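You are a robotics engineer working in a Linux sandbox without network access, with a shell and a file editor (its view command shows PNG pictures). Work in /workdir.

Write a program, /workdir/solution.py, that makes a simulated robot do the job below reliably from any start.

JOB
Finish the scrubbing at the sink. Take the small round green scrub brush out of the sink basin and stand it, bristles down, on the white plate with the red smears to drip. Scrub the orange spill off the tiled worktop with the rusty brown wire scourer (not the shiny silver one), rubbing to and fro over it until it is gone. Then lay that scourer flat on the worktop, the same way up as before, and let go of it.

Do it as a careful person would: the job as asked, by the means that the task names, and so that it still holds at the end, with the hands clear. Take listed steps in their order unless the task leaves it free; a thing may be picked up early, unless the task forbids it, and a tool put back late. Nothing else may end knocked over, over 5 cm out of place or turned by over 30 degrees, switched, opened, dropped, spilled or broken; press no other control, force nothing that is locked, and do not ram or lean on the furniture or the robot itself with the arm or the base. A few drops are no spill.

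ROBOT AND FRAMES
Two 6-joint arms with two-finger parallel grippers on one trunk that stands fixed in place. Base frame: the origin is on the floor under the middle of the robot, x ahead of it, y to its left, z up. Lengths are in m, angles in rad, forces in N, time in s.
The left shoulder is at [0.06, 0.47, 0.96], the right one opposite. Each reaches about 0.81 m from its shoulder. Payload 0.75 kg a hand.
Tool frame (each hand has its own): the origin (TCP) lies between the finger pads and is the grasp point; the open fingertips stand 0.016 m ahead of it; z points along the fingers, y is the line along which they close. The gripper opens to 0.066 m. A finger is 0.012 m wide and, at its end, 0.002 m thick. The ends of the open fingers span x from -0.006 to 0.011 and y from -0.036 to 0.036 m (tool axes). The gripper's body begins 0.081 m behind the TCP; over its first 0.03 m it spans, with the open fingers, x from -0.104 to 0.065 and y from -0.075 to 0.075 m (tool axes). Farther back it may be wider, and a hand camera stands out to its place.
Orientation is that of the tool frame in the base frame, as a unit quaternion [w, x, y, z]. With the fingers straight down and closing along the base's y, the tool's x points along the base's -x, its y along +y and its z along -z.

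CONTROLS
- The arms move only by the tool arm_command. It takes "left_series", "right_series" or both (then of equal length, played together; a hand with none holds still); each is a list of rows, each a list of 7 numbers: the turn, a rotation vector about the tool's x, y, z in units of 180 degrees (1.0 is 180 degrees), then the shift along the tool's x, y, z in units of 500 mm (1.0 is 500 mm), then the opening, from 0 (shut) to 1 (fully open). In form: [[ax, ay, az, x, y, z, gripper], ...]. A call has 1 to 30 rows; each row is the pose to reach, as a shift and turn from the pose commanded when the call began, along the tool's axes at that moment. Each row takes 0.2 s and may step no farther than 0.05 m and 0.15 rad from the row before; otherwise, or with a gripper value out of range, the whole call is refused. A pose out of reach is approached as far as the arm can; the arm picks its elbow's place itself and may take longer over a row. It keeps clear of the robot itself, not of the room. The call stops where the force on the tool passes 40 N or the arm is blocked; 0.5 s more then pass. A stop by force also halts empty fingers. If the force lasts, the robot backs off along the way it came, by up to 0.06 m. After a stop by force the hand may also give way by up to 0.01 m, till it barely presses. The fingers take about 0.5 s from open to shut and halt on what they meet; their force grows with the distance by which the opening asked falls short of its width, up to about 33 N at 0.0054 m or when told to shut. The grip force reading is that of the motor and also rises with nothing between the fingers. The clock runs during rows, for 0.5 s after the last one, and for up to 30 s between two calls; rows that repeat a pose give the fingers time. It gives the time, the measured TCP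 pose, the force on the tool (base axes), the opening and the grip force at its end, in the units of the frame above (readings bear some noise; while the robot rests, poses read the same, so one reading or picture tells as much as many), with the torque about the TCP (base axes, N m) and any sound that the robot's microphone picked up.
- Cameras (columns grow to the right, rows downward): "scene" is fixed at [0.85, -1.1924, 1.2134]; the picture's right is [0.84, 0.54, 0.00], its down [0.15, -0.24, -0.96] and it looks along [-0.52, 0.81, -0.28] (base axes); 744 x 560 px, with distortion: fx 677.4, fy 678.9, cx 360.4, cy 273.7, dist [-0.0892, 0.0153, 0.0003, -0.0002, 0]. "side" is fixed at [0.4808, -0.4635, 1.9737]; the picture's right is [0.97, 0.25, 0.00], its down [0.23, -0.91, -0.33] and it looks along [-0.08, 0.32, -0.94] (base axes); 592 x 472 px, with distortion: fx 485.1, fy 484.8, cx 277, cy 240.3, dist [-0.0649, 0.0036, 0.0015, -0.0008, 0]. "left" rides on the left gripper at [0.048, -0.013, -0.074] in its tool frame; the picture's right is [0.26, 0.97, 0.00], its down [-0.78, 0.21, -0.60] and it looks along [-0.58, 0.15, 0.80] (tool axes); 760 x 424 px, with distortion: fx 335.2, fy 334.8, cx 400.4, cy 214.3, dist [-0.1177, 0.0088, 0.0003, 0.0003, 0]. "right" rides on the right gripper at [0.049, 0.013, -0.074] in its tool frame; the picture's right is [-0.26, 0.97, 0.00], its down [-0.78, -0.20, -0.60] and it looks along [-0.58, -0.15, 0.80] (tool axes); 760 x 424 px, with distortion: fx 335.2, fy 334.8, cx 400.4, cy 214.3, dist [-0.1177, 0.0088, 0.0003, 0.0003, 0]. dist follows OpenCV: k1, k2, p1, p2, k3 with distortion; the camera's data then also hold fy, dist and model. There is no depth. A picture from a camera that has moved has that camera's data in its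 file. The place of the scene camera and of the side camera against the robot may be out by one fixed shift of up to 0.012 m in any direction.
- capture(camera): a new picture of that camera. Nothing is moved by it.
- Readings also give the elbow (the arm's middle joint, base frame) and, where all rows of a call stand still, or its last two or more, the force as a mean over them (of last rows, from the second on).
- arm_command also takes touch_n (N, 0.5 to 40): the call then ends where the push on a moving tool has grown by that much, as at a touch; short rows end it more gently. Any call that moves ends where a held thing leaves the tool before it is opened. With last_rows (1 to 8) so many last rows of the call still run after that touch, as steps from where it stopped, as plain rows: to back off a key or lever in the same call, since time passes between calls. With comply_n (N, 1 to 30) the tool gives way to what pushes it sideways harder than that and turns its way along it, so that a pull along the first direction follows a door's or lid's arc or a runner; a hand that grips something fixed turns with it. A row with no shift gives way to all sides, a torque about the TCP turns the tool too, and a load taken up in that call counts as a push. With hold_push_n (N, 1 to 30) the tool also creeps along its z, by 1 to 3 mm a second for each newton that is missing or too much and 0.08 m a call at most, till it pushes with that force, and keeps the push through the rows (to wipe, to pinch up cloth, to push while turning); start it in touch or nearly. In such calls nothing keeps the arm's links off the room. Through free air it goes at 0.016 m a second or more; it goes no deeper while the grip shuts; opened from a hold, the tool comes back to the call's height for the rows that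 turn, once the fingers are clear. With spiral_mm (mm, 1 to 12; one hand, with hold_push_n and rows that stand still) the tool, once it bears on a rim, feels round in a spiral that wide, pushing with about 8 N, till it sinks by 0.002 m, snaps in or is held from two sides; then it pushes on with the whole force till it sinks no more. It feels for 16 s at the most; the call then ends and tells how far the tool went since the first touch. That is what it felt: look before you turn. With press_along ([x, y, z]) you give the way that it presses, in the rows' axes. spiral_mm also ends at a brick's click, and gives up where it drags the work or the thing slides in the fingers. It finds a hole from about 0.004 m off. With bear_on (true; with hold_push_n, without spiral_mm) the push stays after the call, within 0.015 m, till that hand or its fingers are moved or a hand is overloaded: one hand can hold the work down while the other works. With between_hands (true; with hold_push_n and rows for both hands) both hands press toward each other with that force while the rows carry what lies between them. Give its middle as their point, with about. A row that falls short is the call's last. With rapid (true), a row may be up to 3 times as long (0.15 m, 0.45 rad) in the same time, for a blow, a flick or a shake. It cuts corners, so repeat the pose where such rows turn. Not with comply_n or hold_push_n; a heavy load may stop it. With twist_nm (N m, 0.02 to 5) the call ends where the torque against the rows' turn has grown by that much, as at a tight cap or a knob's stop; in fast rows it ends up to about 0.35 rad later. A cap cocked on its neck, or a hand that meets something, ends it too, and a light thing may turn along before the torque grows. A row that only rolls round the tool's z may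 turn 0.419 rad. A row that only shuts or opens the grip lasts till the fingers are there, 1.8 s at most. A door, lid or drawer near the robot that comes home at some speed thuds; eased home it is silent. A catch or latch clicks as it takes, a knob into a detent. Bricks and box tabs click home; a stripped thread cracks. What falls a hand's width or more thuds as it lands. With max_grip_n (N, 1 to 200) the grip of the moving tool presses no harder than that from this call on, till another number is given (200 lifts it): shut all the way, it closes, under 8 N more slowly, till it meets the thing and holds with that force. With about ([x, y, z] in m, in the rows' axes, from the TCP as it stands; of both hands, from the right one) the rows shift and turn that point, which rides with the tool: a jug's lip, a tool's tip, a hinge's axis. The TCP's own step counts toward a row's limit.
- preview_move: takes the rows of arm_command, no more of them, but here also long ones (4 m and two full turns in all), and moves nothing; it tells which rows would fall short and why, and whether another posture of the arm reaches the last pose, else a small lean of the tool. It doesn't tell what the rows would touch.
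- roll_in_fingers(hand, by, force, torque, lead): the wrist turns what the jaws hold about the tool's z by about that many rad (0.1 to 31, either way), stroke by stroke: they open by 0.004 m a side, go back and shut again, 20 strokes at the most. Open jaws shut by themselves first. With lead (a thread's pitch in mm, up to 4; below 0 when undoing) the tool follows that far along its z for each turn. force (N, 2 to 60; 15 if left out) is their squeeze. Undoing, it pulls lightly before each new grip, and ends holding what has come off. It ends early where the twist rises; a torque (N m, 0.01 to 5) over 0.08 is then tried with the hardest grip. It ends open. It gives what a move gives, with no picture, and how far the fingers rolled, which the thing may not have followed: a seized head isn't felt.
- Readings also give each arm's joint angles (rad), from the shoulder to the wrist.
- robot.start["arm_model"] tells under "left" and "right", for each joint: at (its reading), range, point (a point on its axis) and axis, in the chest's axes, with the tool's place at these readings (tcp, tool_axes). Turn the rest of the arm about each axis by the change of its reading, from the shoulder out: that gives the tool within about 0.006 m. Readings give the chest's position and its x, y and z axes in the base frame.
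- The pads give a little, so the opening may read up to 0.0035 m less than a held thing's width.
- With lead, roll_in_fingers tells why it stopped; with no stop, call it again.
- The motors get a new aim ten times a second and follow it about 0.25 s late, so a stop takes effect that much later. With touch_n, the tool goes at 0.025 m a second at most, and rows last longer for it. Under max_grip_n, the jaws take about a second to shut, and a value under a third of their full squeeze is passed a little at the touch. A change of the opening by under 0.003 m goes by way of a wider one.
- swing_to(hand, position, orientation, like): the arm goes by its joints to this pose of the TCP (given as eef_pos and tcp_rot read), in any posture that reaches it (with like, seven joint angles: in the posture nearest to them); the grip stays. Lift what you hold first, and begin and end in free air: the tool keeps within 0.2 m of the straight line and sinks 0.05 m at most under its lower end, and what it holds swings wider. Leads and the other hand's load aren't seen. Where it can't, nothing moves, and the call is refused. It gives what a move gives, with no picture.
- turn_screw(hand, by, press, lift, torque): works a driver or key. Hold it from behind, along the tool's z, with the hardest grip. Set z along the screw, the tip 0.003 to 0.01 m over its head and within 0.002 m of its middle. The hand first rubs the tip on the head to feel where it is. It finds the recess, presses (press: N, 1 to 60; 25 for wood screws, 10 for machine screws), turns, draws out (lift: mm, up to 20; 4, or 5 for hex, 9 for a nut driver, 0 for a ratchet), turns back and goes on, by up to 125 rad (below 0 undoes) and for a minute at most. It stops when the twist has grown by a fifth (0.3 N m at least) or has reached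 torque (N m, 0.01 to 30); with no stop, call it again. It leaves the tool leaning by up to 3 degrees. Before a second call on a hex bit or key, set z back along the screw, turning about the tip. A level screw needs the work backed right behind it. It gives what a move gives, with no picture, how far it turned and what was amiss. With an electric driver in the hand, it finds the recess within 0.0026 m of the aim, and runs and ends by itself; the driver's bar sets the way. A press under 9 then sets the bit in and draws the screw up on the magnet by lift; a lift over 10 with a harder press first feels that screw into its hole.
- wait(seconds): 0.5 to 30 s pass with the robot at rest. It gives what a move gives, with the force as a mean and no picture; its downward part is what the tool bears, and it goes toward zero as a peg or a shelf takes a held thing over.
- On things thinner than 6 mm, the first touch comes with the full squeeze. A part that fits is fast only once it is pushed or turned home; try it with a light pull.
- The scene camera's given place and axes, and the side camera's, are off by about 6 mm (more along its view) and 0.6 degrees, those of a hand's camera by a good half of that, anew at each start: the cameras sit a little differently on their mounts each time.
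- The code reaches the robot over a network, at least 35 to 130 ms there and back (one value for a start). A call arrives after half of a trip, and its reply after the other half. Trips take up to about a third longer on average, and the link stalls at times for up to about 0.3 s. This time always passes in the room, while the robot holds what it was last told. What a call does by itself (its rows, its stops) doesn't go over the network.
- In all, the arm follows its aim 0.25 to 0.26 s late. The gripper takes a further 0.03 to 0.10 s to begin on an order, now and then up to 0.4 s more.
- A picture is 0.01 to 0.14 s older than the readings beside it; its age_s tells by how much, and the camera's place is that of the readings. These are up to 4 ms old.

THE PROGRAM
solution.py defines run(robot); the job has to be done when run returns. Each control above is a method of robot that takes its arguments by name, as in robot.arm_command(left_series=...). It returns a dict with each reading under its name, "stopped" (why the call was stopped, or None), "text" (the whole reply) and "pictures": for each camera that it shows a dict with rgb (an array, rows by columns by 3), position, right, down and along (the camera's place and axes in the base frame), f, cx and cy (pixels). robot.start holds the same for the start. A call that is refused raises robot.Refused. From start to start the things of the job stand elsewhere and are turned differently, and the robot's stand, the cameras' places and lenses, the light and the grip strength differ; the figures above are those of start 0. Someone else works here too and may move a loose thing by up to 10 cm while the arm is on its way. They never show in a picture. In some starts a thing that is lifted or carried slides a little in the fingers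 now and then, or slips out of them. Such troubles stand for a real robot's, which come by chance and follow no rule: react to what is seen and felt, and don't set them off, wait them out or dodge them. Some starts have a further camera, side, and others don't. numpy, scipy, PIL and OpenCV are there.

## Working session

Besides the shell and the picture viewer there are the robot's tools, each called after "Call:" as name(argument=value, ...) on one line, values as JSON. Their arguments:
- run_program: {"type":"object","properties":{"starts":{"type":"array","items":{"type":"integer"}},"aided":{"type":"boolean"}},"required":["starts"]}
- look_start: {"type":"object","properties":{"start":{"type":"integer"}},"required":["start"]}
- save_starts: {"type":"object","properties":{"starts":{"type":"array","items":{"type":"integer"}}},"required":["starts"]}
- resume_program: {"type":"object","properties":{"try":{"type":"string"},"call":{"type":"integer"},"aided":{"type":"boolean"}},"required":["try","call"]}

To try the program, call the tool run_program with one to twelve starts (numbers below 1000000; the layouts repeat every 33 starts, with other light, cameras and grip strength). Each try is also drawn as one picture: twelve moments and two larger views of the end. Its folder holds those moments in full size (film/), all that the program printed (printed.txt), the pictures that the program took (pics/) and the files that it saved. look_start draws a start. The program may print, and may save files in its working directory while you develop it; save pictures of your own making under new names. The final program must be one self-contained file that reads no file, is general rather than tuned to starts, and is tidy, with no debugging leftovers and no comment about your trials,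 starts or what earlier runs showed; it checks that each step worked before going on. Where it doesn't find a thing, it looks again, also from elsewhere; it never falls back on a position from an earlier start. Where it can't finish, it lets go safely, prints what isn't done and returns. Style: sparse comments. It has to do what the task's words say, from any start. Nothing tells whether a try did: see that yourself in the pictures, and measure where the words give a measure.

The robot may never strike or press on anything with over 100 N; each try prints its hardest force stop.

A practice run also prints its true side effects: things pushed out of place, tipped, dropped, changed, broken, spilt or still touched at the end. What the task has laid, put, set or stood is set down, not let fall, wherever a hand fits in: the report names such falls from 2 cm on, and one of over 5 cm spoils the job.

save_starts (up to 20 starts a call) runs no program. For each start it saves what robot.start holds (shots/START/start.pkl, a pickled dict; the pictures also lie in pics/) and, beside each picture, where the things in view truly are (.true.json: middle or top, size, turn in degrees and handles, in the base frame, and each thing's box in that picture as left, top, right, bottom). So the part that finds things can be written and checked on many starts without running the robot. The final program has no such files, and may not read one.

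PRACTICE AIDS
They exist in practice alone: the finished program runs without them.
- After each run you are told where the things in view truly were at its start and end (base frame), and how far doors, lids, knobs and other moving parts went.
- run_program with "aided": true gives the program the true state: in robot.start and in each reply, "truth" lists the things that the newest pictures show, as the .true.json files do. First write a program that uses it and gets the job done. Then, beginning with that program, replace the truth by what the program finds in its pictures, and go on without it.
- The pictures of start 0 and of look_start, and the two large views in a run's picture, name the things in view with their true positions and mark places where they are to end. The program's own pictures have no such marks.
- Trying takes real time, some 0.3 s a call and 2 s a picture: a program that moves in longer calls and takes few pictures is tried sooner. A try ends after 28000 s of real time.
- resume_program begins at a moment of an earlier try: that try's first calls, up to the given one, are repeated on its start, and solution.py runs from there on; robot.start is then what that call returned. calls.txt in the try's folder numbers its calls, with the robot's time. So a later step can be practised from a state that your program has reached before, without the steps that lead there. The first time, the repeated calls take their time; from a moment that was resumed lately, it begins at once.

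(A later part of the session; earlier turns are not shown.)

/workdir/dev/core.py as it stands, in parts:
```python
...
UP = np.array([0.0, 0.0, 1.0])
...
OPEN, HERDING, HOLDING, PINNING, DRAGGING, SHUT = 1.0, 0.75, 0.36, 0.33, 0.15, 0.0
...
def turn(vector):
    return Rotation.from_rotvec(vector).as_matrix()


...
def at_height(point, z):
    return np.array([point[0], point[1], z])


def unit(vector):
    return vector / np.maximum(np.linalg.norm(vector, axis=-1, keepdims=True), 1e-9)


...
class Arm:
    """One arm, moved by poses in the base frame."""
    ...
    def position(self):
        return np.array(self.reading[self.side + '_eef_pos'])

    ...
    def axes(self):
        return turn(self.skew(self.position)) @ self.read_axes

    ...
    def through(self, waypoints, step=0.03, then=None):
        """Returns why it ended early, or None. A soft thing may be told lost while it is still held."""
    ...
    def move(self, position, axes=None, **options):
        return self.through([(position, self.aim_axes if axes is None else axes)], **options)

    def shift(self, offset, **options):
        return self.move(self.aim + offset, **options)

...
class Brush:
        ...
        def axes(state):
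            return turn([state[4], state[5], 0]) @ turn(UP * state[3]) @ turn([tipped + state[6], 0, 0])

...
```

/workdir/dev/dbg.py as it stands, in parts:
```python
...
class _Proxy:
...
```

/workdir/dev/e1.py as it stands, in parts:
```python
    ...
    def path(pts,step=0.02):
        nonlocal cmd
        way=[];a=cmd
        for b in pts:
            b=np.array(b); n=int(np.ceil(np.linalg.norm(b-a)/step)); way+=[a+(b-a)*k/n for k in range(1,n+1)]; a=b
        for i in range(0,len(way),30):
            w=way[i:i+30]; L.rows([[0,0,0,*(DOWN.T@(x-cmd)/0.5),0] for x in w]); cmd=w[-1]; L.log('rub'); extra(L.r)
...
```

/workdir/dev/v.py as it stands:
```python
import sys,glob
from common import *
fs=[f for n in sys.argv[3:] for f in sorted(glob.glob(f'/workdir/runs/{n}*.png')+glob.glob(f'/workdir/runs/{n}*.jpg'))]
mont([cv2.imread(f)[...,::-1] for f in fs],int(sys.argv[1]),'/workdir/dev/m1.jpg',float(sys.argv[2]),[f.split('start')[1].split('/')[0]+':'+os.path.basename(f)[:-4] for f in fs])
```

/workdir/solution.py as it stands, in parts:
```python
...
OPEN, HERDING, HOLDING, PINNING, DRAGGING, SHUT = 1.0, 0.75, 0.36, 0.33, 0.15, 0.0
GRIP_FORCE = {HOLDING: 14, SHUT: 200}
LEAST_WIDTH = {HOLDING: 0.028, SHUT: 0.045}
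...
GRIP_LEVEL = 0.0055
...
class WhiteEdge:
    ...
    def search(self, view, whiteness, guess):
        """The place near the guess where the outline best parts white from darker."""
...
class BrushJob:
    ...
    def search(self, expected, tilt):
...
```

View /workdir/runs/090_start214/film.png

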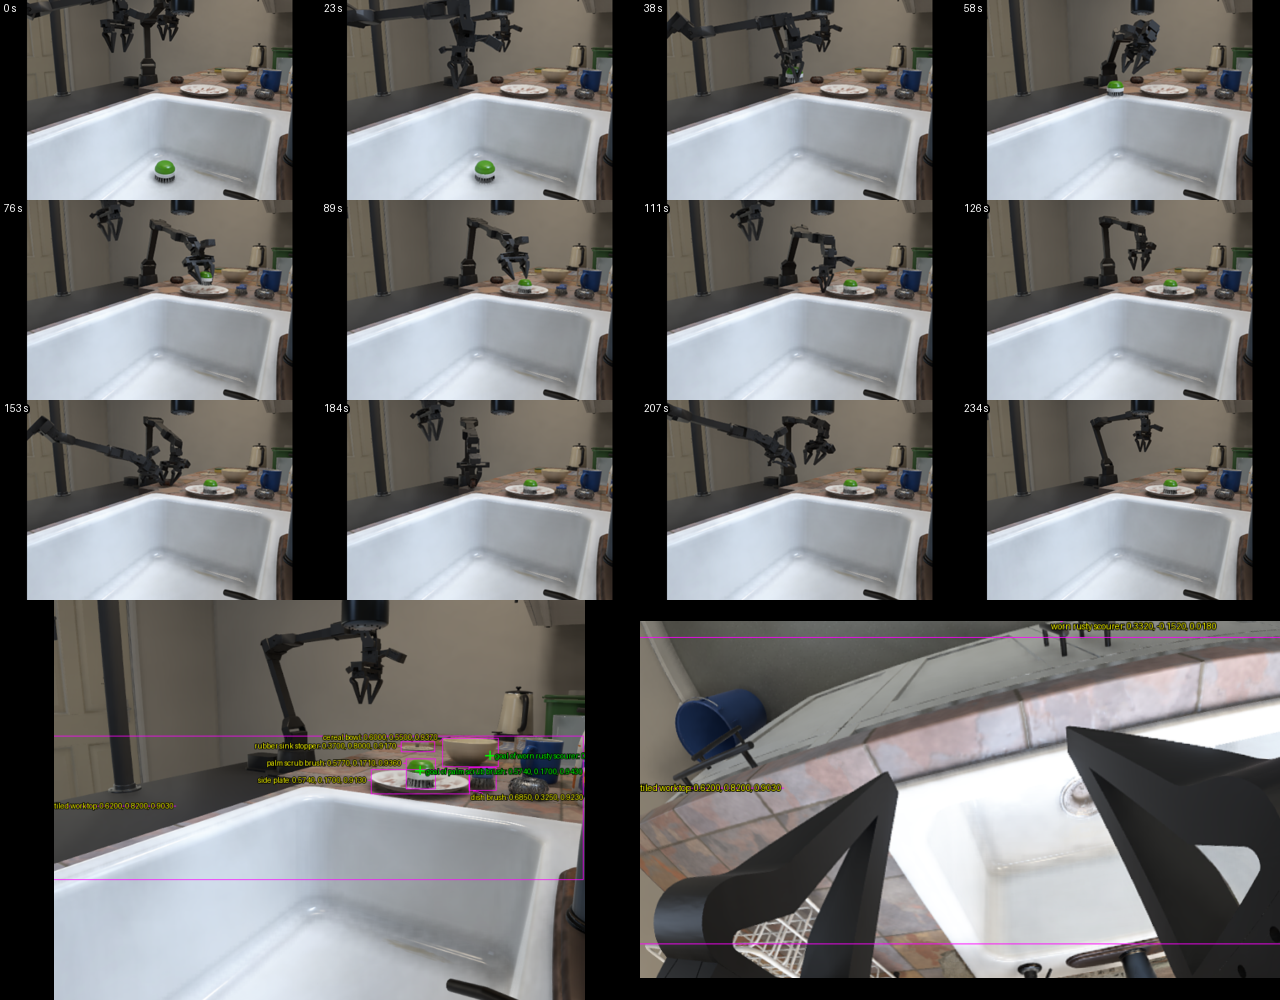

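```bash
cd /workdir/dev; cat rb.py; python3 rb.py 089 | cut -c1-260 | head -70; cat build.sh; cat > e40.py <<'E'
def run(robot):
    r = robot.start
    for h in ('left', 'right'):
        print(h, r[h + '_eef_pos'], r[h + '_grip_width'], r[h + '_finger_force'], r[h + '_force'])
    print(r['stopped'])
    for c in ('left', 'right', 'side'):
        try: r = robot.capture(camera=c)
        except Exception as e: print(e)
        print([t for t in r.get('truth') or [] if 'rusty' in t['name']])
E
cd ..; dev/build.sh dev/e40.py
```

```text
import glob,re,sys,numpy as np
pat=re.compile(r'#(\d+) ([lr]) n(\d+) t\S+ \[(.*?)\] <.*?> lag \[(.*?)\] F \[(.*?)\] w (\S+) (\S+)')
for d in [d for n in sys.argv[1:] for d in sorted(glob.glob(f'/workdir/runs/{n}*'))]:
    L=open(d+'/log.txt').read().split('\n'); mode=None; last={}; out=[]; lev={}
    for l in L:
        m=pat.match(l)
        if m:
            p,lag,F=(np.array(eval(m[i])) for i in (4,5,6)); h=m[2]
            if mode=='land' and h in last and int(m[3])<3 and abs(p[2]-last[h][0][2])<0.002 and lag[2]>last[h][1][2]+1.5: lev[h]=p[2]
            last[h]=(p,lag,float(m[7]))
            if mode=='rub' and int(m[3])>=12 and not first: out.append(f'{(p[2]-lev.get(h,0))*1000:.0f}/{lag[2]:.0f}/{np.hypot(*lag[:2]):.0f}/{float(m[7])*1000:.0f}')
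            if mode=='rub' and first: first=False; out.insert(len(out),f'[{h} g{pre[h][1][2]:.0f} w{pre[h][2]*1000:.0f}]')
        elif l.startswith('>> '):
            mode=l.split()[1]
            if mode=='rub': first=True; pre=dict(last)
    print(d[-3:],' '.join(out)[:230])
191 [l g3 w37] -4/4/10/34 -3/4/5/35 -2/5/3/35 -2/5/4/35 -4/3/6/35 -2/4/4/35 -2/3/6/35 -2/3/5/35 -1/4/5/35 -1/5/6/35 -4/3/6/35 -1/5/5/35
192 [l g3 w36] 2/5/3/35 1/3/4/33 3/3/2/33 1/1/3/33 3/3/4/33 2/1/5/33 3/1/4/33 4/3/3/33 3/3/3/33 1/2/2/33
193 [r g0 w37] -4/2/4/35 -5/1/4/34 -3/1/3/33 -2/2/1/33 -5/-1/3/32 -5/-3/10/31 -2/-0/1/32 -0/1/2/37 -3/0/3/36
194 [r g5 w35] -0/6/8/35 -2/6/7/34 -2/5/6/34 -2/4/9/33 -1/5/5/33 -4/2/8/33 -4/1/8/32 -3/1/7/32 2/4/5/32 0/5/5/32
195 [r g7 w34] -0/10/11/34 -1/9/9/33 -1/8/15/33 -0/8/11/33 -1/8/16/32 4/13/9/32 -3/10/10/32 -2/10/7/32
196 [r g4 w28] [r g12 w37] -7/12/6/36 -7/11/7/36 -7/10/12/36 -7/9/10/36 -7/7/7/33 -2/11/2/33 -7/10/9/31 -5/10/5/31 -7/9/3/31
197 [r g2 w36] 0/1/3/34 0/-0/3/34 2/0/3/34 3/1/3/34 2/-0/2/34 3/-0/2/34 4/1/3/34 1/-2/3/34
198 [r g-2 w35] -4/3/4/34 -3/3/3/34 -6/-0/5/33 -4/0/5/33 -2/1/5/34 -5/-2/5/33 -2/1/3/33 -1/3/4/34 -3/2/4/34
199 [l g2 w37] 1/3/3/32 1/3/3/32 1/2/1/32 3/3/1/32 2/2/3/32 3/2/3/32 2/1/4/32 1/-1/3/32 3/0/1/32 4/2/2/32 [l g2 w32] 3/2/1/32 3/2/2/32 3/2/3/32 2/1/2/32 2/1/2/32 3/1/3/32 4/2/1/32 [l g-1 w32] 3/2/1/32
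200 [r g4 w36] 3/4/4/34 2/3/5/33 2/2/6/33 1/1/3/33 1/-0/4/33 2/-0/2/32 2/-1/6/32 6/2/3/32 4/3/4/32 2/2/5/32
201 [r g0 w38] 2/2/3/38 0/0/5/35 0/-1/4/33 0/-2/4/33 0/-3/16/32 3/-3/4/33 7/2/3/33 4/-0/3/33
202 [l g1 w37] -4/3/4/33 -4/2/4/32 -3/2/2/32 -3/0/2/32 -2/1/2/32 -2/0/1/32 -2/-1/2/32 -0/-0/3/32 -1/1/4/32 [l g3 w32] -2/1/2/32 -1/0/2/32 1/2/4/32 [l g1 w32] -2/1/2/32 -2/1/3/32 -2/-0/2/32
#!/bin/bash
# usage: build.sh [extra files appended]
cd /workdir
python3 - "$@" <<'P'
import glob,sys
core='\n\n\n'.join(open(f).read().strip('\n') for f in sorted(glob.glob('src/*.py')))+'\n'
open('dev/core.py','w').write(core)
open('solution.py','w').write(core+''.join('\n\n'+open(f).read() for f in sys.argv[1:]))
P
python3 -m py_compile solution.py
```

Call:
resume_program(try="090_start214", call=122, aided=true)

```text
start 214: the program ran to its end; ended at 176 s after 3 calls; force stops 0; side effects: old scourer is still touched; picture: runs/091_start214/film.png
truly, at the start (base frame, m): palm scrub brush middle [0.553, -0.161, 0.723], turned -147.0 degrees; side plate middle [0.55, 0.17, 0.913], turned -90.0 degrees; worn rusty scourer middle [0.342, 0.336, 0.92], turned -40.0 degrees; dish brush middle [0.685, 0.325, 0.923], turned -86.0 degrees; cereal bowl middle [0.6, 0.55, 0.937], turned -90.0 degrees
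truly, at the end (base frame, m): palm scrub brush middle [0.577, 0.171, 0.936], turned -49.0 degrees; side plate middle [0.574, 0.17, 0.913], turned -93.0 degrees; worn rusty scourer middle [0.302, 0.152, 0.922]; tiled worktop top [0.62, 0.82, 0.903], turned -90.0 degrees; top drawer middle [0.552, 0.37, 0.767], slid to 0.0 (shut 0.0, open 0.64); dish brush middle [0.685, 0.325, 0.923], turned -86.0 degrees
truly, parts that move: top drawer slides from 0 (shut) to 640 (open) mm: 0 at the start, 0 to 0 on the way, 0 at the end; cream cleanser flip lid turns from 0 (shut) to 150 (open) degrees: -0 at the start, -0 to -0 on the way, -0 at the end; tap spout turns from 0 (shut) to 55 (open) degrees: 0 at the start, 0 to 0 on the way, 0 at the end; temperature knob turns from 0 (shut) to 80 (open) degrees: -0 at the start, -0 to -0 on the way, -0 at the end; left sink cupboard door turns from 0 (shut) to 88 (open) degrees: 0 at the start, 0 to 0 on the way, 0 at the end; second drawer slides from 0 (shut) to 640 (open) mm: 0 at the start, 0 to 0 on the way, 0 at the end; spray bottle trigger turns from 0 (shut) to 20 (open) degrees: -0 at the start, -0 to -0 on the way, -0 at the end
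left [0.3081, 0.1468, 0.9232] 0.0339 12.4 [-8.0, 11.8, -0.3]
right [0.2784, -0.0775, 1.1299] 0.0659 0.1 [-5.1, -6.3, -4.2]
None
[{'name': 'worn rusty scourer', 'centre': [0.302, 0.152, 0.922], 'corners': [[0.336, 0.143, 0.928], [0.285, 0.189, 0.932], [0.268, 0.159, 0.915], [0.31, 0.117, 0.92]], 'top_z': 0.941}]
[{'name': 'worn rusty scourer', 'centre': [0.302, 0.152, 0.922], 'corners': [[0.336, 0.143, 0.928], [0.286, 0.188, 0.932], [0.268, 0.159, 0.915], [0.31, 0.117, 0.919]], 'top_z': 0.941}]
[{'name': 'worn rusty scourer', 'centre': [0.302, 0.152, 0.922], 'corners': [[0.336, 0.143, 0.928], [0.286, 0.188, 0.932], [0.268, 0.159, 0.915], [0.31, 0.116, 0.92]], 'top_z': 0.941}]
```

```bash
cd /workdir/dev; ls -la --time-style=full-iso ../runs/091_start214 | cut -c30-; ls ../runs/091_start214/pics | tail -7; python3 v.py 2 1.0 $(ls ../runs/091_start214/pics | grep png | tail -3 | sed 's/.png//; s/^/091_start214\/pics\//') 090_start214/film/09
```

```text
 4096 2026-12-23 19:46:51.055644817 +0000 .
12288 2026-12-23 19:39:23.843625954 +0000 ..
 2693 1970-01-01 00:00:00.000000000 +0000 calls.txt
 4096 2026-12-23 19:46:51.047644816 +0000 film
46620 1970-01-01 00:00:00.000000000 +0000 film.png
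 4096 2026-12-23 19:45:40.015936273 +0000 pics
  684 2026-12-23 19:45:40.019641821 +0000 printed.txt
82010 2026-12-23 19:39:23.851220120 +0000 solution.py
147_left.json
147_left.png
148_right.json
148_right.png
149_side.json
149_side.png
```

View /workdir/dev/m1.jpg

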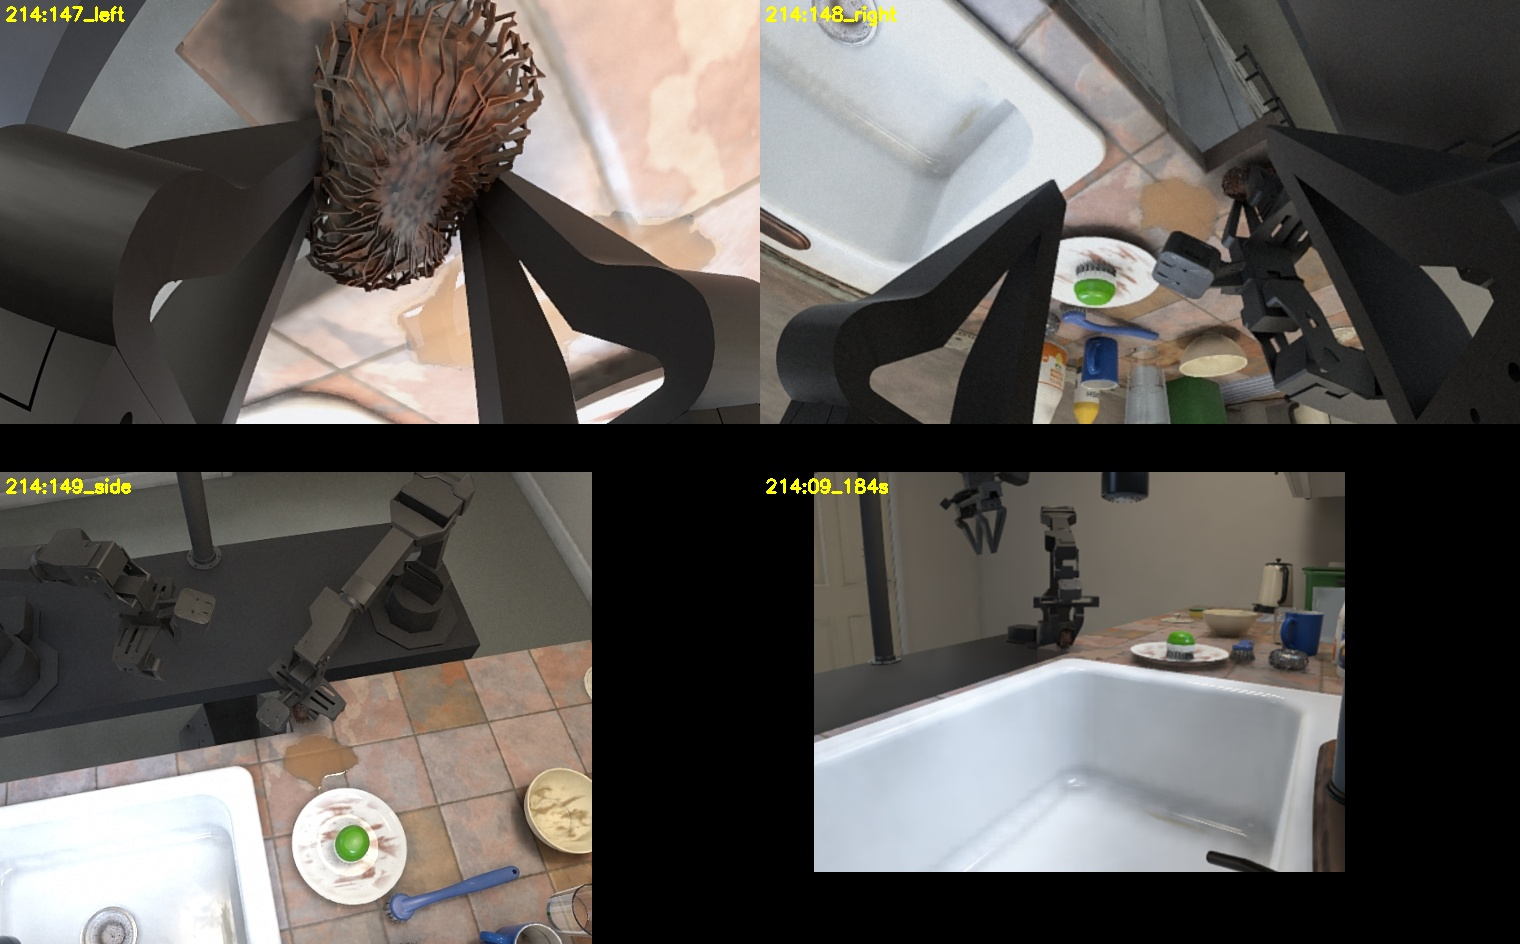

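```bash
cd /workdir/dev; python3 - <<'E'
import cv2,numpy as np,glob
out=[]
for f,(x,y) in (('090_start214/film/09_184s.png',(252,160)),('090_start208/film/08_185s.png',None),('091_start214/film/11*',(252,160))):
    f=glob.glob('/workdir/runs/'+f)[0]
    im=cv2.imread(f); print(im.shape)
    out.append(im)
E
python3 - <<'E'
import cv2,numpy as np,glob
out=[]
for f in ('090_start214/film/09*','091_start214/film/11*','090_start208/film/08*'):
    im=cv2.imread(glob.glob('/workdir/runs/'+f)[0])
    out.append(cv2.resize(im[110:200,200:320],None,fx=6,fy=6,interpolation=cv2.INTER_CUBIC))
out.append(cv2.resize(im,(720,540)))
cv2.imwrite('/workdir/dev/m1.jpg',np.clip(np.vstack([np.hstack(out[:2]),np.hstack(out[2:])])*1.6,0,255).astype(np.uint8))
E
uptime
```

```text
(400, 640, 3)
 19:47:08 up 21:40,  0 users,  load average: 0.00, 0.01, 0.00
Traceback (most recent call last):
  File "<stdin>", line 3, in <module>
TypeError: cannot unpack non-iterable NoneType object
```

View /workdir/dev/m1.jpg

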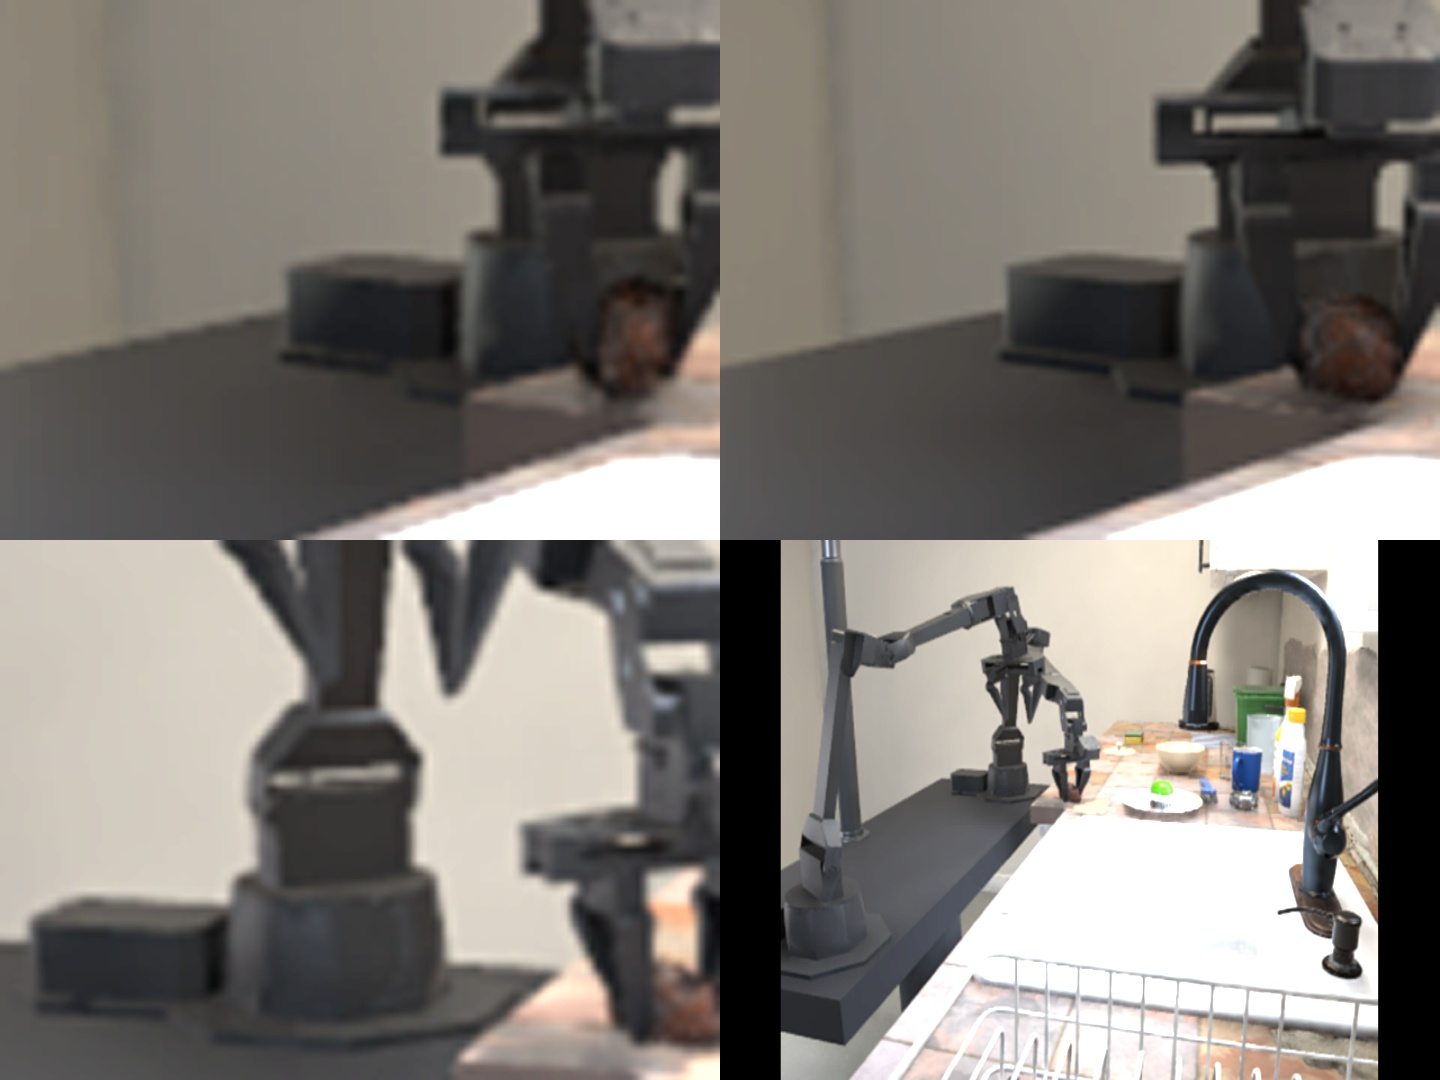

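```bash
cd /workdir; python3 - <<'E'
import glob,re,os,collections
rows=collections.OrderedDict()
for d in sorted(glob.glob('runs/0[4-9]*')):
    try: s=open(d+'/solution.py').read(); p=open(d+'/printed.txt').read() if os.path.exists(d+'/printed.txt') else ''
    except: continue
    a=re.search(r'^OPEN, .*= (.*)$',s,re.M); b=re.search(r'^GRIP_FORCE = (.*)$',s,re.M); c=re.search(r'^LEAST_WIDTH = (.*)$',s,re.M); g=re.search(r'^GRIP_LEVEL = (.*)$',s,re.M); h=re.search(r'for height in \((0.00.*?)\)',s)
    n=len(open(d+'/calls.txt').read().split('\n'))
    k=(d[5:8],a and a[1],b and b[1],c and c[1],g and g[1],h and h[1])
    rows.setdefault(k,[]).append((d.split('start')[1],n,p.count('firmly')+p.count('slipped'),'Not done' in p, os.path.getmtime(d+'/solution.py'), os.path.getmtime(d+'/film')))
for k,v in rows.items():
    if len(v)>=4: print(k,len(v),'%.0f min'%((max(x[5] for x in v)-min(x[4] for x in v))/60),[x[0]+'!'*x[2]+'X'*x[3] for x in v if x[2] or x[3]])
E
cat runs/090_start212/printed.txt; cat src/32_scourer.py
```

```text
('040', '1.0, 0.75, 0.33, 0.0', None, None, '0.0055', None) 6 22 min ['124X']
('044', '1.0, 0.75, 0.52, 0.33, 0.0', None, None, '0.0055', None) 6 18 min ['124X', '129X']
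('052', '1.0, 0.75, 0.52, 0.33, 0.15, 0.0', None, None, '0.0055', '0.0015, 0.003') 8 25 min []
('056', '1.0, 0.75, 0.52, 0.33, 0.15, 0.0', None, None, '0.0055', '0.0015, 0.003') 8 23 min ['137X', '138X']
('069', '1.0, 0.75, 0.52, 0.33, 0.15, 0.0', None, None, '0.0055', '0.0015, 0.003') 8 12 min []
('070', '1.0, 0.75, 0.52, 0.33, 0.15, 0.0', None, None, '0.0055', '0.0015, 0.003') 6 39 min []
('071', '1.0, 0.75, 0.52, 0.33, 0.15, 0.0', None, None, '0.0055', '0.0015, 0.003') 10 28 min []
('072', '1.0, 0.75, 0.52, 0.33, 0.15, 0.0', None, None, '0.0055', '0.0015, 0.003') 12 18 min ['148X']
('074', '1.0, 0.75, 0.52, 0.33, 0.15, 0.0', None, None, '0.0055', '0.0015, 0.003') 6 9 min []
('075', '1.0, 0.75, 0.52, 0.33, 0.15, 0.0', None, None, '0.0055', '0.0015, 0.003') 12 10 min []
('080', '1.0, 0.75, 0.52, 0.33, 0.15, 0.0', None, None, '0.0055', '0.0015, 0.003') 12 27 min ['153X', '163X']
('081', '1.0, 0.75, 0.52, 0.33, 0.15, 0.0', None, None, '0.0055', '0.0015, 0.003') 12 40 min ['134!!!X', '153!!!!', '163!!', '164!!']
('084', '1.0, 0.75, 0.36, 0.33, 0.15, 0.0', '{HOLDING: 14, SHUT: 200}', '{HOLDING: 0.026, SHUT: 0.045}', '0.0055', '0.0015, 0.003') 12 17 min []
('085', '1.0, 0.75, 0.36, 0.33, 0.15, 0.0', '{HOLDING: 14, SHUT: 200}', '{HOLDING: 0.026, SHUT: 0.045}', '0.0055', '0.0015, 0.003') 12 22 min []
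('086', '1.0, 0.75, 0.345, 0.33, 0.15, 0.0', '{HOLDING: 14, SHUT: 200}', '{HOLDING: 0.024, SHUT: 0.045}', '0.0055', '0.0015, 0.003') 12 19 min ['176X', '190X']
('089', '1.0, 0.75, 0.36, 0.33, 0.15, 0.0', '{HOLDING: 14, SHUT: 200}', '{HOLDING: 0.028, SHUT: 0.045}', '0.0055', '0.0015, 0.003') 12 17 min ['196!!']
('090', '1.0, 0.75, 0.36, 0.33, 0.15, 0.0', '{HOLDING: 14, SHUT: 200}', '{HOLDING: 0.028, SHUT: 0.045}', '0.0055', '0.0015, 0.003') 12 36 min ['204X', '208!X', '212!', '214!X']
Trying again: the scourer is not firmly in the fingers.
def ring_mean(values, weights, inner, outer):
    """Weighted mean over a ring round each cell, and the share of the ring that has weight."""
    steps = np.arange(-int(outer), int(outer) + 1)
    radius = np.hypot(*np.meshgrid(steps, steps))
    kernel = ((radius >= inner) & (radius <= outer)).astype(np.float32)
    total, share = (cv2.filter2D(np.float32(image), -1, kernel / kernel.sum(), borderType=cv2.BORDER_CONSTANT)
                    for image in (values * weights, weights))
    return total / np.maximum(share, 0.05), share


def tangle(shade):
    """How much a picture varies in all directions at once, which an edge doesn't."""
    down, right = np.gradient(blur(shade, 0.7))
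    a, b, c = (blur(product, 2.2) for product in (right * right, right * down, down * down))
    return np.sqrt(np.maximum((a + c) / 2 - np.hypot((a - c) / 2, b), 0))


class Wire:
    """Where a picture shows darkish, wiry, rust-coloured discs of the scourer's size."""

    CELL = 0.003

    def __init__(self, view, points):
        colour, shade = logs(view), np.log(view.rgb.mean(-1) + 25)
        self.grain = np.clip(tangle(shade) / 0.0105 - 0.7, 0, 1)
        self.clear = ~morph(view.hidden, cv2.MORPH_DILATE, 4)
        seen = view.sample(self.clear, points) > 0.99
        shade, grain, redness = (
            view.sample(image, points) for image in (shade, self.grain, colour[..., 0] - colour[..., 2]))
        (dark, share), (wiry, _), (rust, _) = (
            ring_mean(layer, seen, 0.012 / self.CELL, 0.033 / self.CELL) for layer in (shade, grain, redness))
        (glow, around), (rough, _) = (
            ring_mean(layer, seen, 0.046 / self.CELL, 0.06 / self.CELL) for layer in (np.exp(2 * shade), grain))
        contrast = np.log(np.maximum(glow, 1)) / 2 - dark
        self.score = ((wiry - 0.7 * rough) * np.clip((rust - 0.07) / 0.12, 0, 1) * np.clip(0.4 + 2 * contrast, 0, 1)
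                      * (share > 0.6) * (around > 0.3))


def find_scourer(view, guess, reach, z=SCOURER_Z, least=0.45):
    """Its middle, seen lying flat from above, or None."""
    points = grid(guess, reach + 0.05, Wire.CELL, z)
    wire = Wire(view, points)
    score = wire.score * (apart(points, guess) < reach)
    if score.max() < least:
        return None
    return centre_scourer(view, np.where(wire.clear, wire.grain, np.nan), points[score == score.max()][0])


def sight_scourer(view, guess):
    """The guess, moved sideways to where a low camera sees the scourer, or None."""
    sight = unit(guess - view.position)
    across = unit(np.cross(UP, sight))
    upward = np.cross(sight, across) * np.hypot(sight[2], 0.5 * np.hypot(*sight[:2]))
    offsets = grid([0, 0], 0.1, Wire.CELL, 0)
    score = Wire(view, guess + offsets @ [across, upward, sight]).score * (np.abs(offsets).max(-1) < 0.05)
    if score.max() < 0.3:
        return None
    return guess + across * offsets[score > 0.9 * score.max(), 0].mean()


def centre_scourer(view, wire, middle):
    """Refine its middle from where the wire ends along each spoke."""
    spokes, radii = heading(np.linspace(0, 2 * np.pi, 60, endpoint=False)), np.arange(0.026, 0.056, 0.0005)
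    for _ in range(2):
        profile = view.sample(wire + 1, middle + np.c_[spokes, np.zeros(60)][:, None] * radii[:, None]) - 1
        blind = ~(profile >= 0)
        ends = np.cumsum(np.where(blind, 0, profile - 0.5), axis=1).argmax(1)
        usable = ~(blind & (radii < radii[ends, None] + 0.003)).any(1)
        if usable.sum() < 25:
            break
        slant = (middle - view.position)[:2] / (view.position - middle)[2]
        expected = np.hypot(SCOURER_RADIUS, 0.02 * (spokes @ slant))
        fit = least_squares(lambda s: np.r_[(expected + s[2] + spokes @ s[:2] - radii[ends])[usable], s[2]],
                            np.zeros(3), loss='cauchy', f_scale=0.0015)
        middle = middle + [fit.x[0], fit.x[1], 0]
    return middle
```

```bash
cd /workdir/dev; cat > e41.py <<'E'
def run(robot):
    robot = _Proxy(robot)
    arm, other = Arm(robot, 'left'), Arm(robot, 'right'); arm.other, other.other = other, arm
    arm.opening = HOLDING
    start, axes0 = arm.aim, arm.aim_axes
    def at(ang, dz):
        R = turn(UP * ang); return arm.shoulder + R @ (start - arm.shoulder) + dz * UP, R @ axes0
    def state(tag, cam='left'):
        r = robot.capture(camera=cam)
        for t in r.get('truth') or []:
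            if 'rusty' in t['name']:
                c = np.array(t['corners']); n = unit(np.cross(c[0] - c[2], c[1] - c[3]))
                print(tag, 'w', arm.width, arm.squeeze, 'z %.4f' % arm.position[2], 'normal(tool)', (n @ arm.axes).round(2), 'nz %.2f' % n[2], 'off', ((t['centre'] - arm.position) @ arm.axes * 1000).round(0), t['centre'])
                return
        print(tag, 'w', arm.width, 'not seen')
    state('start')
    done = False
    for dz in (-0.0025, -0.0025, -0.005, -0.008, -0.011, -0.014):
        for angs in (np.linspace(0, 0.35, 9)[1:], np.linspace(0.35, 0, 9)[1:]):
            p0 = arm.aim
            why = arm.through([at(a, dz) for a in angs])
            sign = np.sign((arm.aim - p0) @ arm.axes[:, 1])
            state(f'{dz} {sign} {why}')
            if arm.has_lost_hold: done = True; break
        if done: break
    if not done: return
    arm.through([at(0.3, 0)])
    state('there', 'scene')
    back = -sign * unit(at_height(arm.axes[:, 1], 0))
    arm.move(arm.aim + 0.012 * UP, turn(0.5 * np.cross(UP, back)) @ arm.aim_axes, then=OPEN)
    state('opened', 'scene')
    arm.shift(0.05 * back + 0.03 * UP, step=0.008)
    state('off', 'scene'); state('off')
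E
cd ..; dev/build.sh dev/dbg.py dev/e41.py
```

```text
(no output)
```

Call:
resume_program(try="090_start214", call=122, aided=true)

```text
start 214: the program ran to its end; ended at 203 s after 28 calls; force stops 0; side effects: old scourer is still touched; picture: runs/092_start214/film.png
truly, at the start (base frame, m): palm scrub brush middle [0.553, -0.161, 0.723], turned -147.0 degrees; side plate middle [0.55, 0.17, 0.913], turned -90.0 degrees; worn rusty scourer middle [0.342, 0.336, 0.92], turned -40.0 degrees; dish brush middle [0.685, 0.325, 0.923], turned -86.0 degrees; cereal bowl middle [0.6, 0.55, 0.937], turned -90.0 degrees
truly, at the end (base frame, m): palm scrub brush middle [0.577, 0.171, 0.936], turned -49.0 degrees; side plate middle [0.574, 0.17, 0.913], turned -93.0 degrees; worn rusty scourer middle [0.313, 0.156, 0.919]; tiled worktop top [0.62, 0.82, 0.903], turned -90.0 degrees; top drawer middle [0.552, 0.37, 0.767], slid to 0.0 (shut 0.0, open 0.64); dish brush middle [0.685, 0.325, 0.923], turned -86.0 degrees; second drawer middle [0.552, 0.37, 0.614], slid to 0.0 (shut 0.0, open 0.64)
truly, parts that move: top drawer slides from 0 (shut) to 640 (open) mm: 0 at the start, 0 to 0 on the way, 0 at the end; second drawer slides from 0 (shut) to 640 (open) mm: 0 at the start, 0 to 0 on the way, 0 at the end
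start w 0.0339 12.4 z 0.9232 normal(tool) [-0.   -0.28 -0.96] nz 0.95 off [ 8. -1.  1.] [0.302, 0.152, 0.922]
-0.0025 1.0 None w 0.0338 12.4 z 0.9205 normal(tool) [ 0.04 -0.21 -0.98] nz 0.97 off [ 8. -0.  0.] [0.395, 0.25, 0.92]
-0.0025 -1.0 None w 0.0339 12.2 z 0.9214 normal(tool) [-0.06 -0.28 -0.96] nz 0.95 off [ 9. -1.  2.] [0.303, 0.152, 0.919]
-0.0025 1.0 None w 0.0338 12.0 z 0.9212 normal(tool) [-0.13  0.06 -0.99] nz 0.99 off [ 8. -0.  1.] [0.394, 0.249, 0.92]
-0.0025 -1.0 None w 0.0339 12.1 z 0.9214 normal(tool) [-0.07 -0.08 -0.99] nz 0.99 off [ 9. -1.  2.] [0.305, 0.154, 0.919]
-0.005 1.0 None w 0.0338 11.8 z 0.9206 normal(tool) [-0.04 -0.23 -0.97] nz 0.97 off [10. -1.  2.] [0.393, 0.248, 0.919]
-0.005 -1.0 None w 0.0306 13.0 z 0.9213 normal(tool) [-0.02 -0.08 -1.  ] nz 0.99 off [10. -0.  2.] [0.31, 0.157, 0.919]
-0.008 1.0 None w 0.0312 14.4 z 0.9210 normal(tool) [ 0.06 -0.32 -0.95] nz 0.94 off [10. -2.  2.] [0.39, 0.243, 0.919]
-0.008 -1.0 None w 0.0288 13.9 z 0.9219 normal(tool) [ 0.04  0.05 -1.  ] nz 1.00 off [10. -1.  3.] [0.309, 0.153, 0.919]
-0.011 1.0 None w 0.0301 15.6 z 0.9203 normal(tool) [ 0.05 -0.32 -0.94] nz 0.94 off [ 9. -2.  1.] [0.392, 0.242, 0.919]
-0.011 -1.0 None w 0.028 12.7 z 0.9209 normal(tool) [ 0.05  0.03 -1.  ] nz 1.00 off [11. -1.  2.] [0.313, 0.157, 0.919]
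-0.014 1.0 None w 0.0324 14.5 z 0.9196 normal(tool) [ 0.05 -0.34 -0.94] nz 0.94 off [10.  0.  1.] [0.389, 0.238, 0.918]
-0.014 -1.0 None w 0.028 14.0 z 0.9208 normal(tool) [ 0.05 -0.05 -1.  ] nz 0.99 off [11. -1.  1.] [0.314, 0.157, 0.919]
```

```bash
cat /workdir/runs/092*/printed.txt
```

```text
start w 0.0339 12.4 z 0.9232 normal(tool) [-0.   -0.28 -0.96] nz 0.95 off [ 8. -1.  1.] [0.302, 0.152, 0.922]
-0.0025 1.0 None w 0.0338 12.4 z 0.9205 normal(tool) [ 0.04 -0.21 -0.98] nz 0.97 off [ 8. -0.  0.] [0.395, 0.25, 0.92]
-0.0025 -1.0 None w 0.0339 12.2 z 0.9214 normal(tool) [-0.06 -0.28 -0.96] nz 0.95 off [ 9. -1.  2.] [0.303, 0.152, 0.919]
-0.0025 1.0 None w 0.0338 12.0 z 0.9212 normal(tool) [-0.13  0.06 -0.99] nz 0.99 off [ 8. -0.  1.] [0.394, 0.249, 0.92]
-0.0025 -1.0 None w 0.0339 12.1 z 0.9214 normal(tool) [-0.07 -0.08 -0.99] nz 0.99 off [ 9. -1.  2.] [0.305, 0.154, 0.919]
-0.005 1.0 None w 0.0338 11.8 z 0.9206 normal(tool) [-0.04 -0.23 -0.97] nz 0.97 off [10. -1.  2.] [0.393, 0.248, 0.919]
-0.005 -1.0 None w 0.0306 13.0 z 0.9213 normal(tool) [-0.02 -0.08 -1.  ] nz 0.99 off [10. -0.  2.] [0.31, 0.157, 0.919]
-0.008 1.0 None w 0.0312 14.4 z 0.9210 normal(tool) [ 0.06 -0.32 -0.95] nz 0.94 off [10. -2.  2.] [0.39, 0.243, 0.919]
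-0.008 -1.0 None w 0.0288 13.9 z 0.9219 normal(tool) [ 0.04  0.05 -1.  ] nz 1.00 off [10. -1.  3.] [0.309, 0.153, 0.919]
-0.011 1.0 None w 0.0301 15.6 z 0.9203 normal(tool) [ 0.05 -0.32 -0.94] nz 0.94 off [ 9. -2.  1.] [0.392, 0.242, 0.919]
-0.011 -1.0 None w 0.028 12.7 z 0.9209 normal(tool) [ 0.05  0.03 -1.  ] nz 1.00 off [11. -1.  2.] [0.313, 0.157, 0.919]
-0.014 1.0 None w 0.0324 14.5 z 0.9196 normal(tool) [ 0.05 -0.34 -0.94] nz 0.94 off [10.  0.  1.] [0.389, 0.238, 0.918]
-0.014 -1.0 None w 0.028 14.0 z 0.9208 normal(tool) [ 0.05 -0.05 -1.  ] nz 0.99 off [11. -1.  1.] [0.314, 0.157, 0.919]
```

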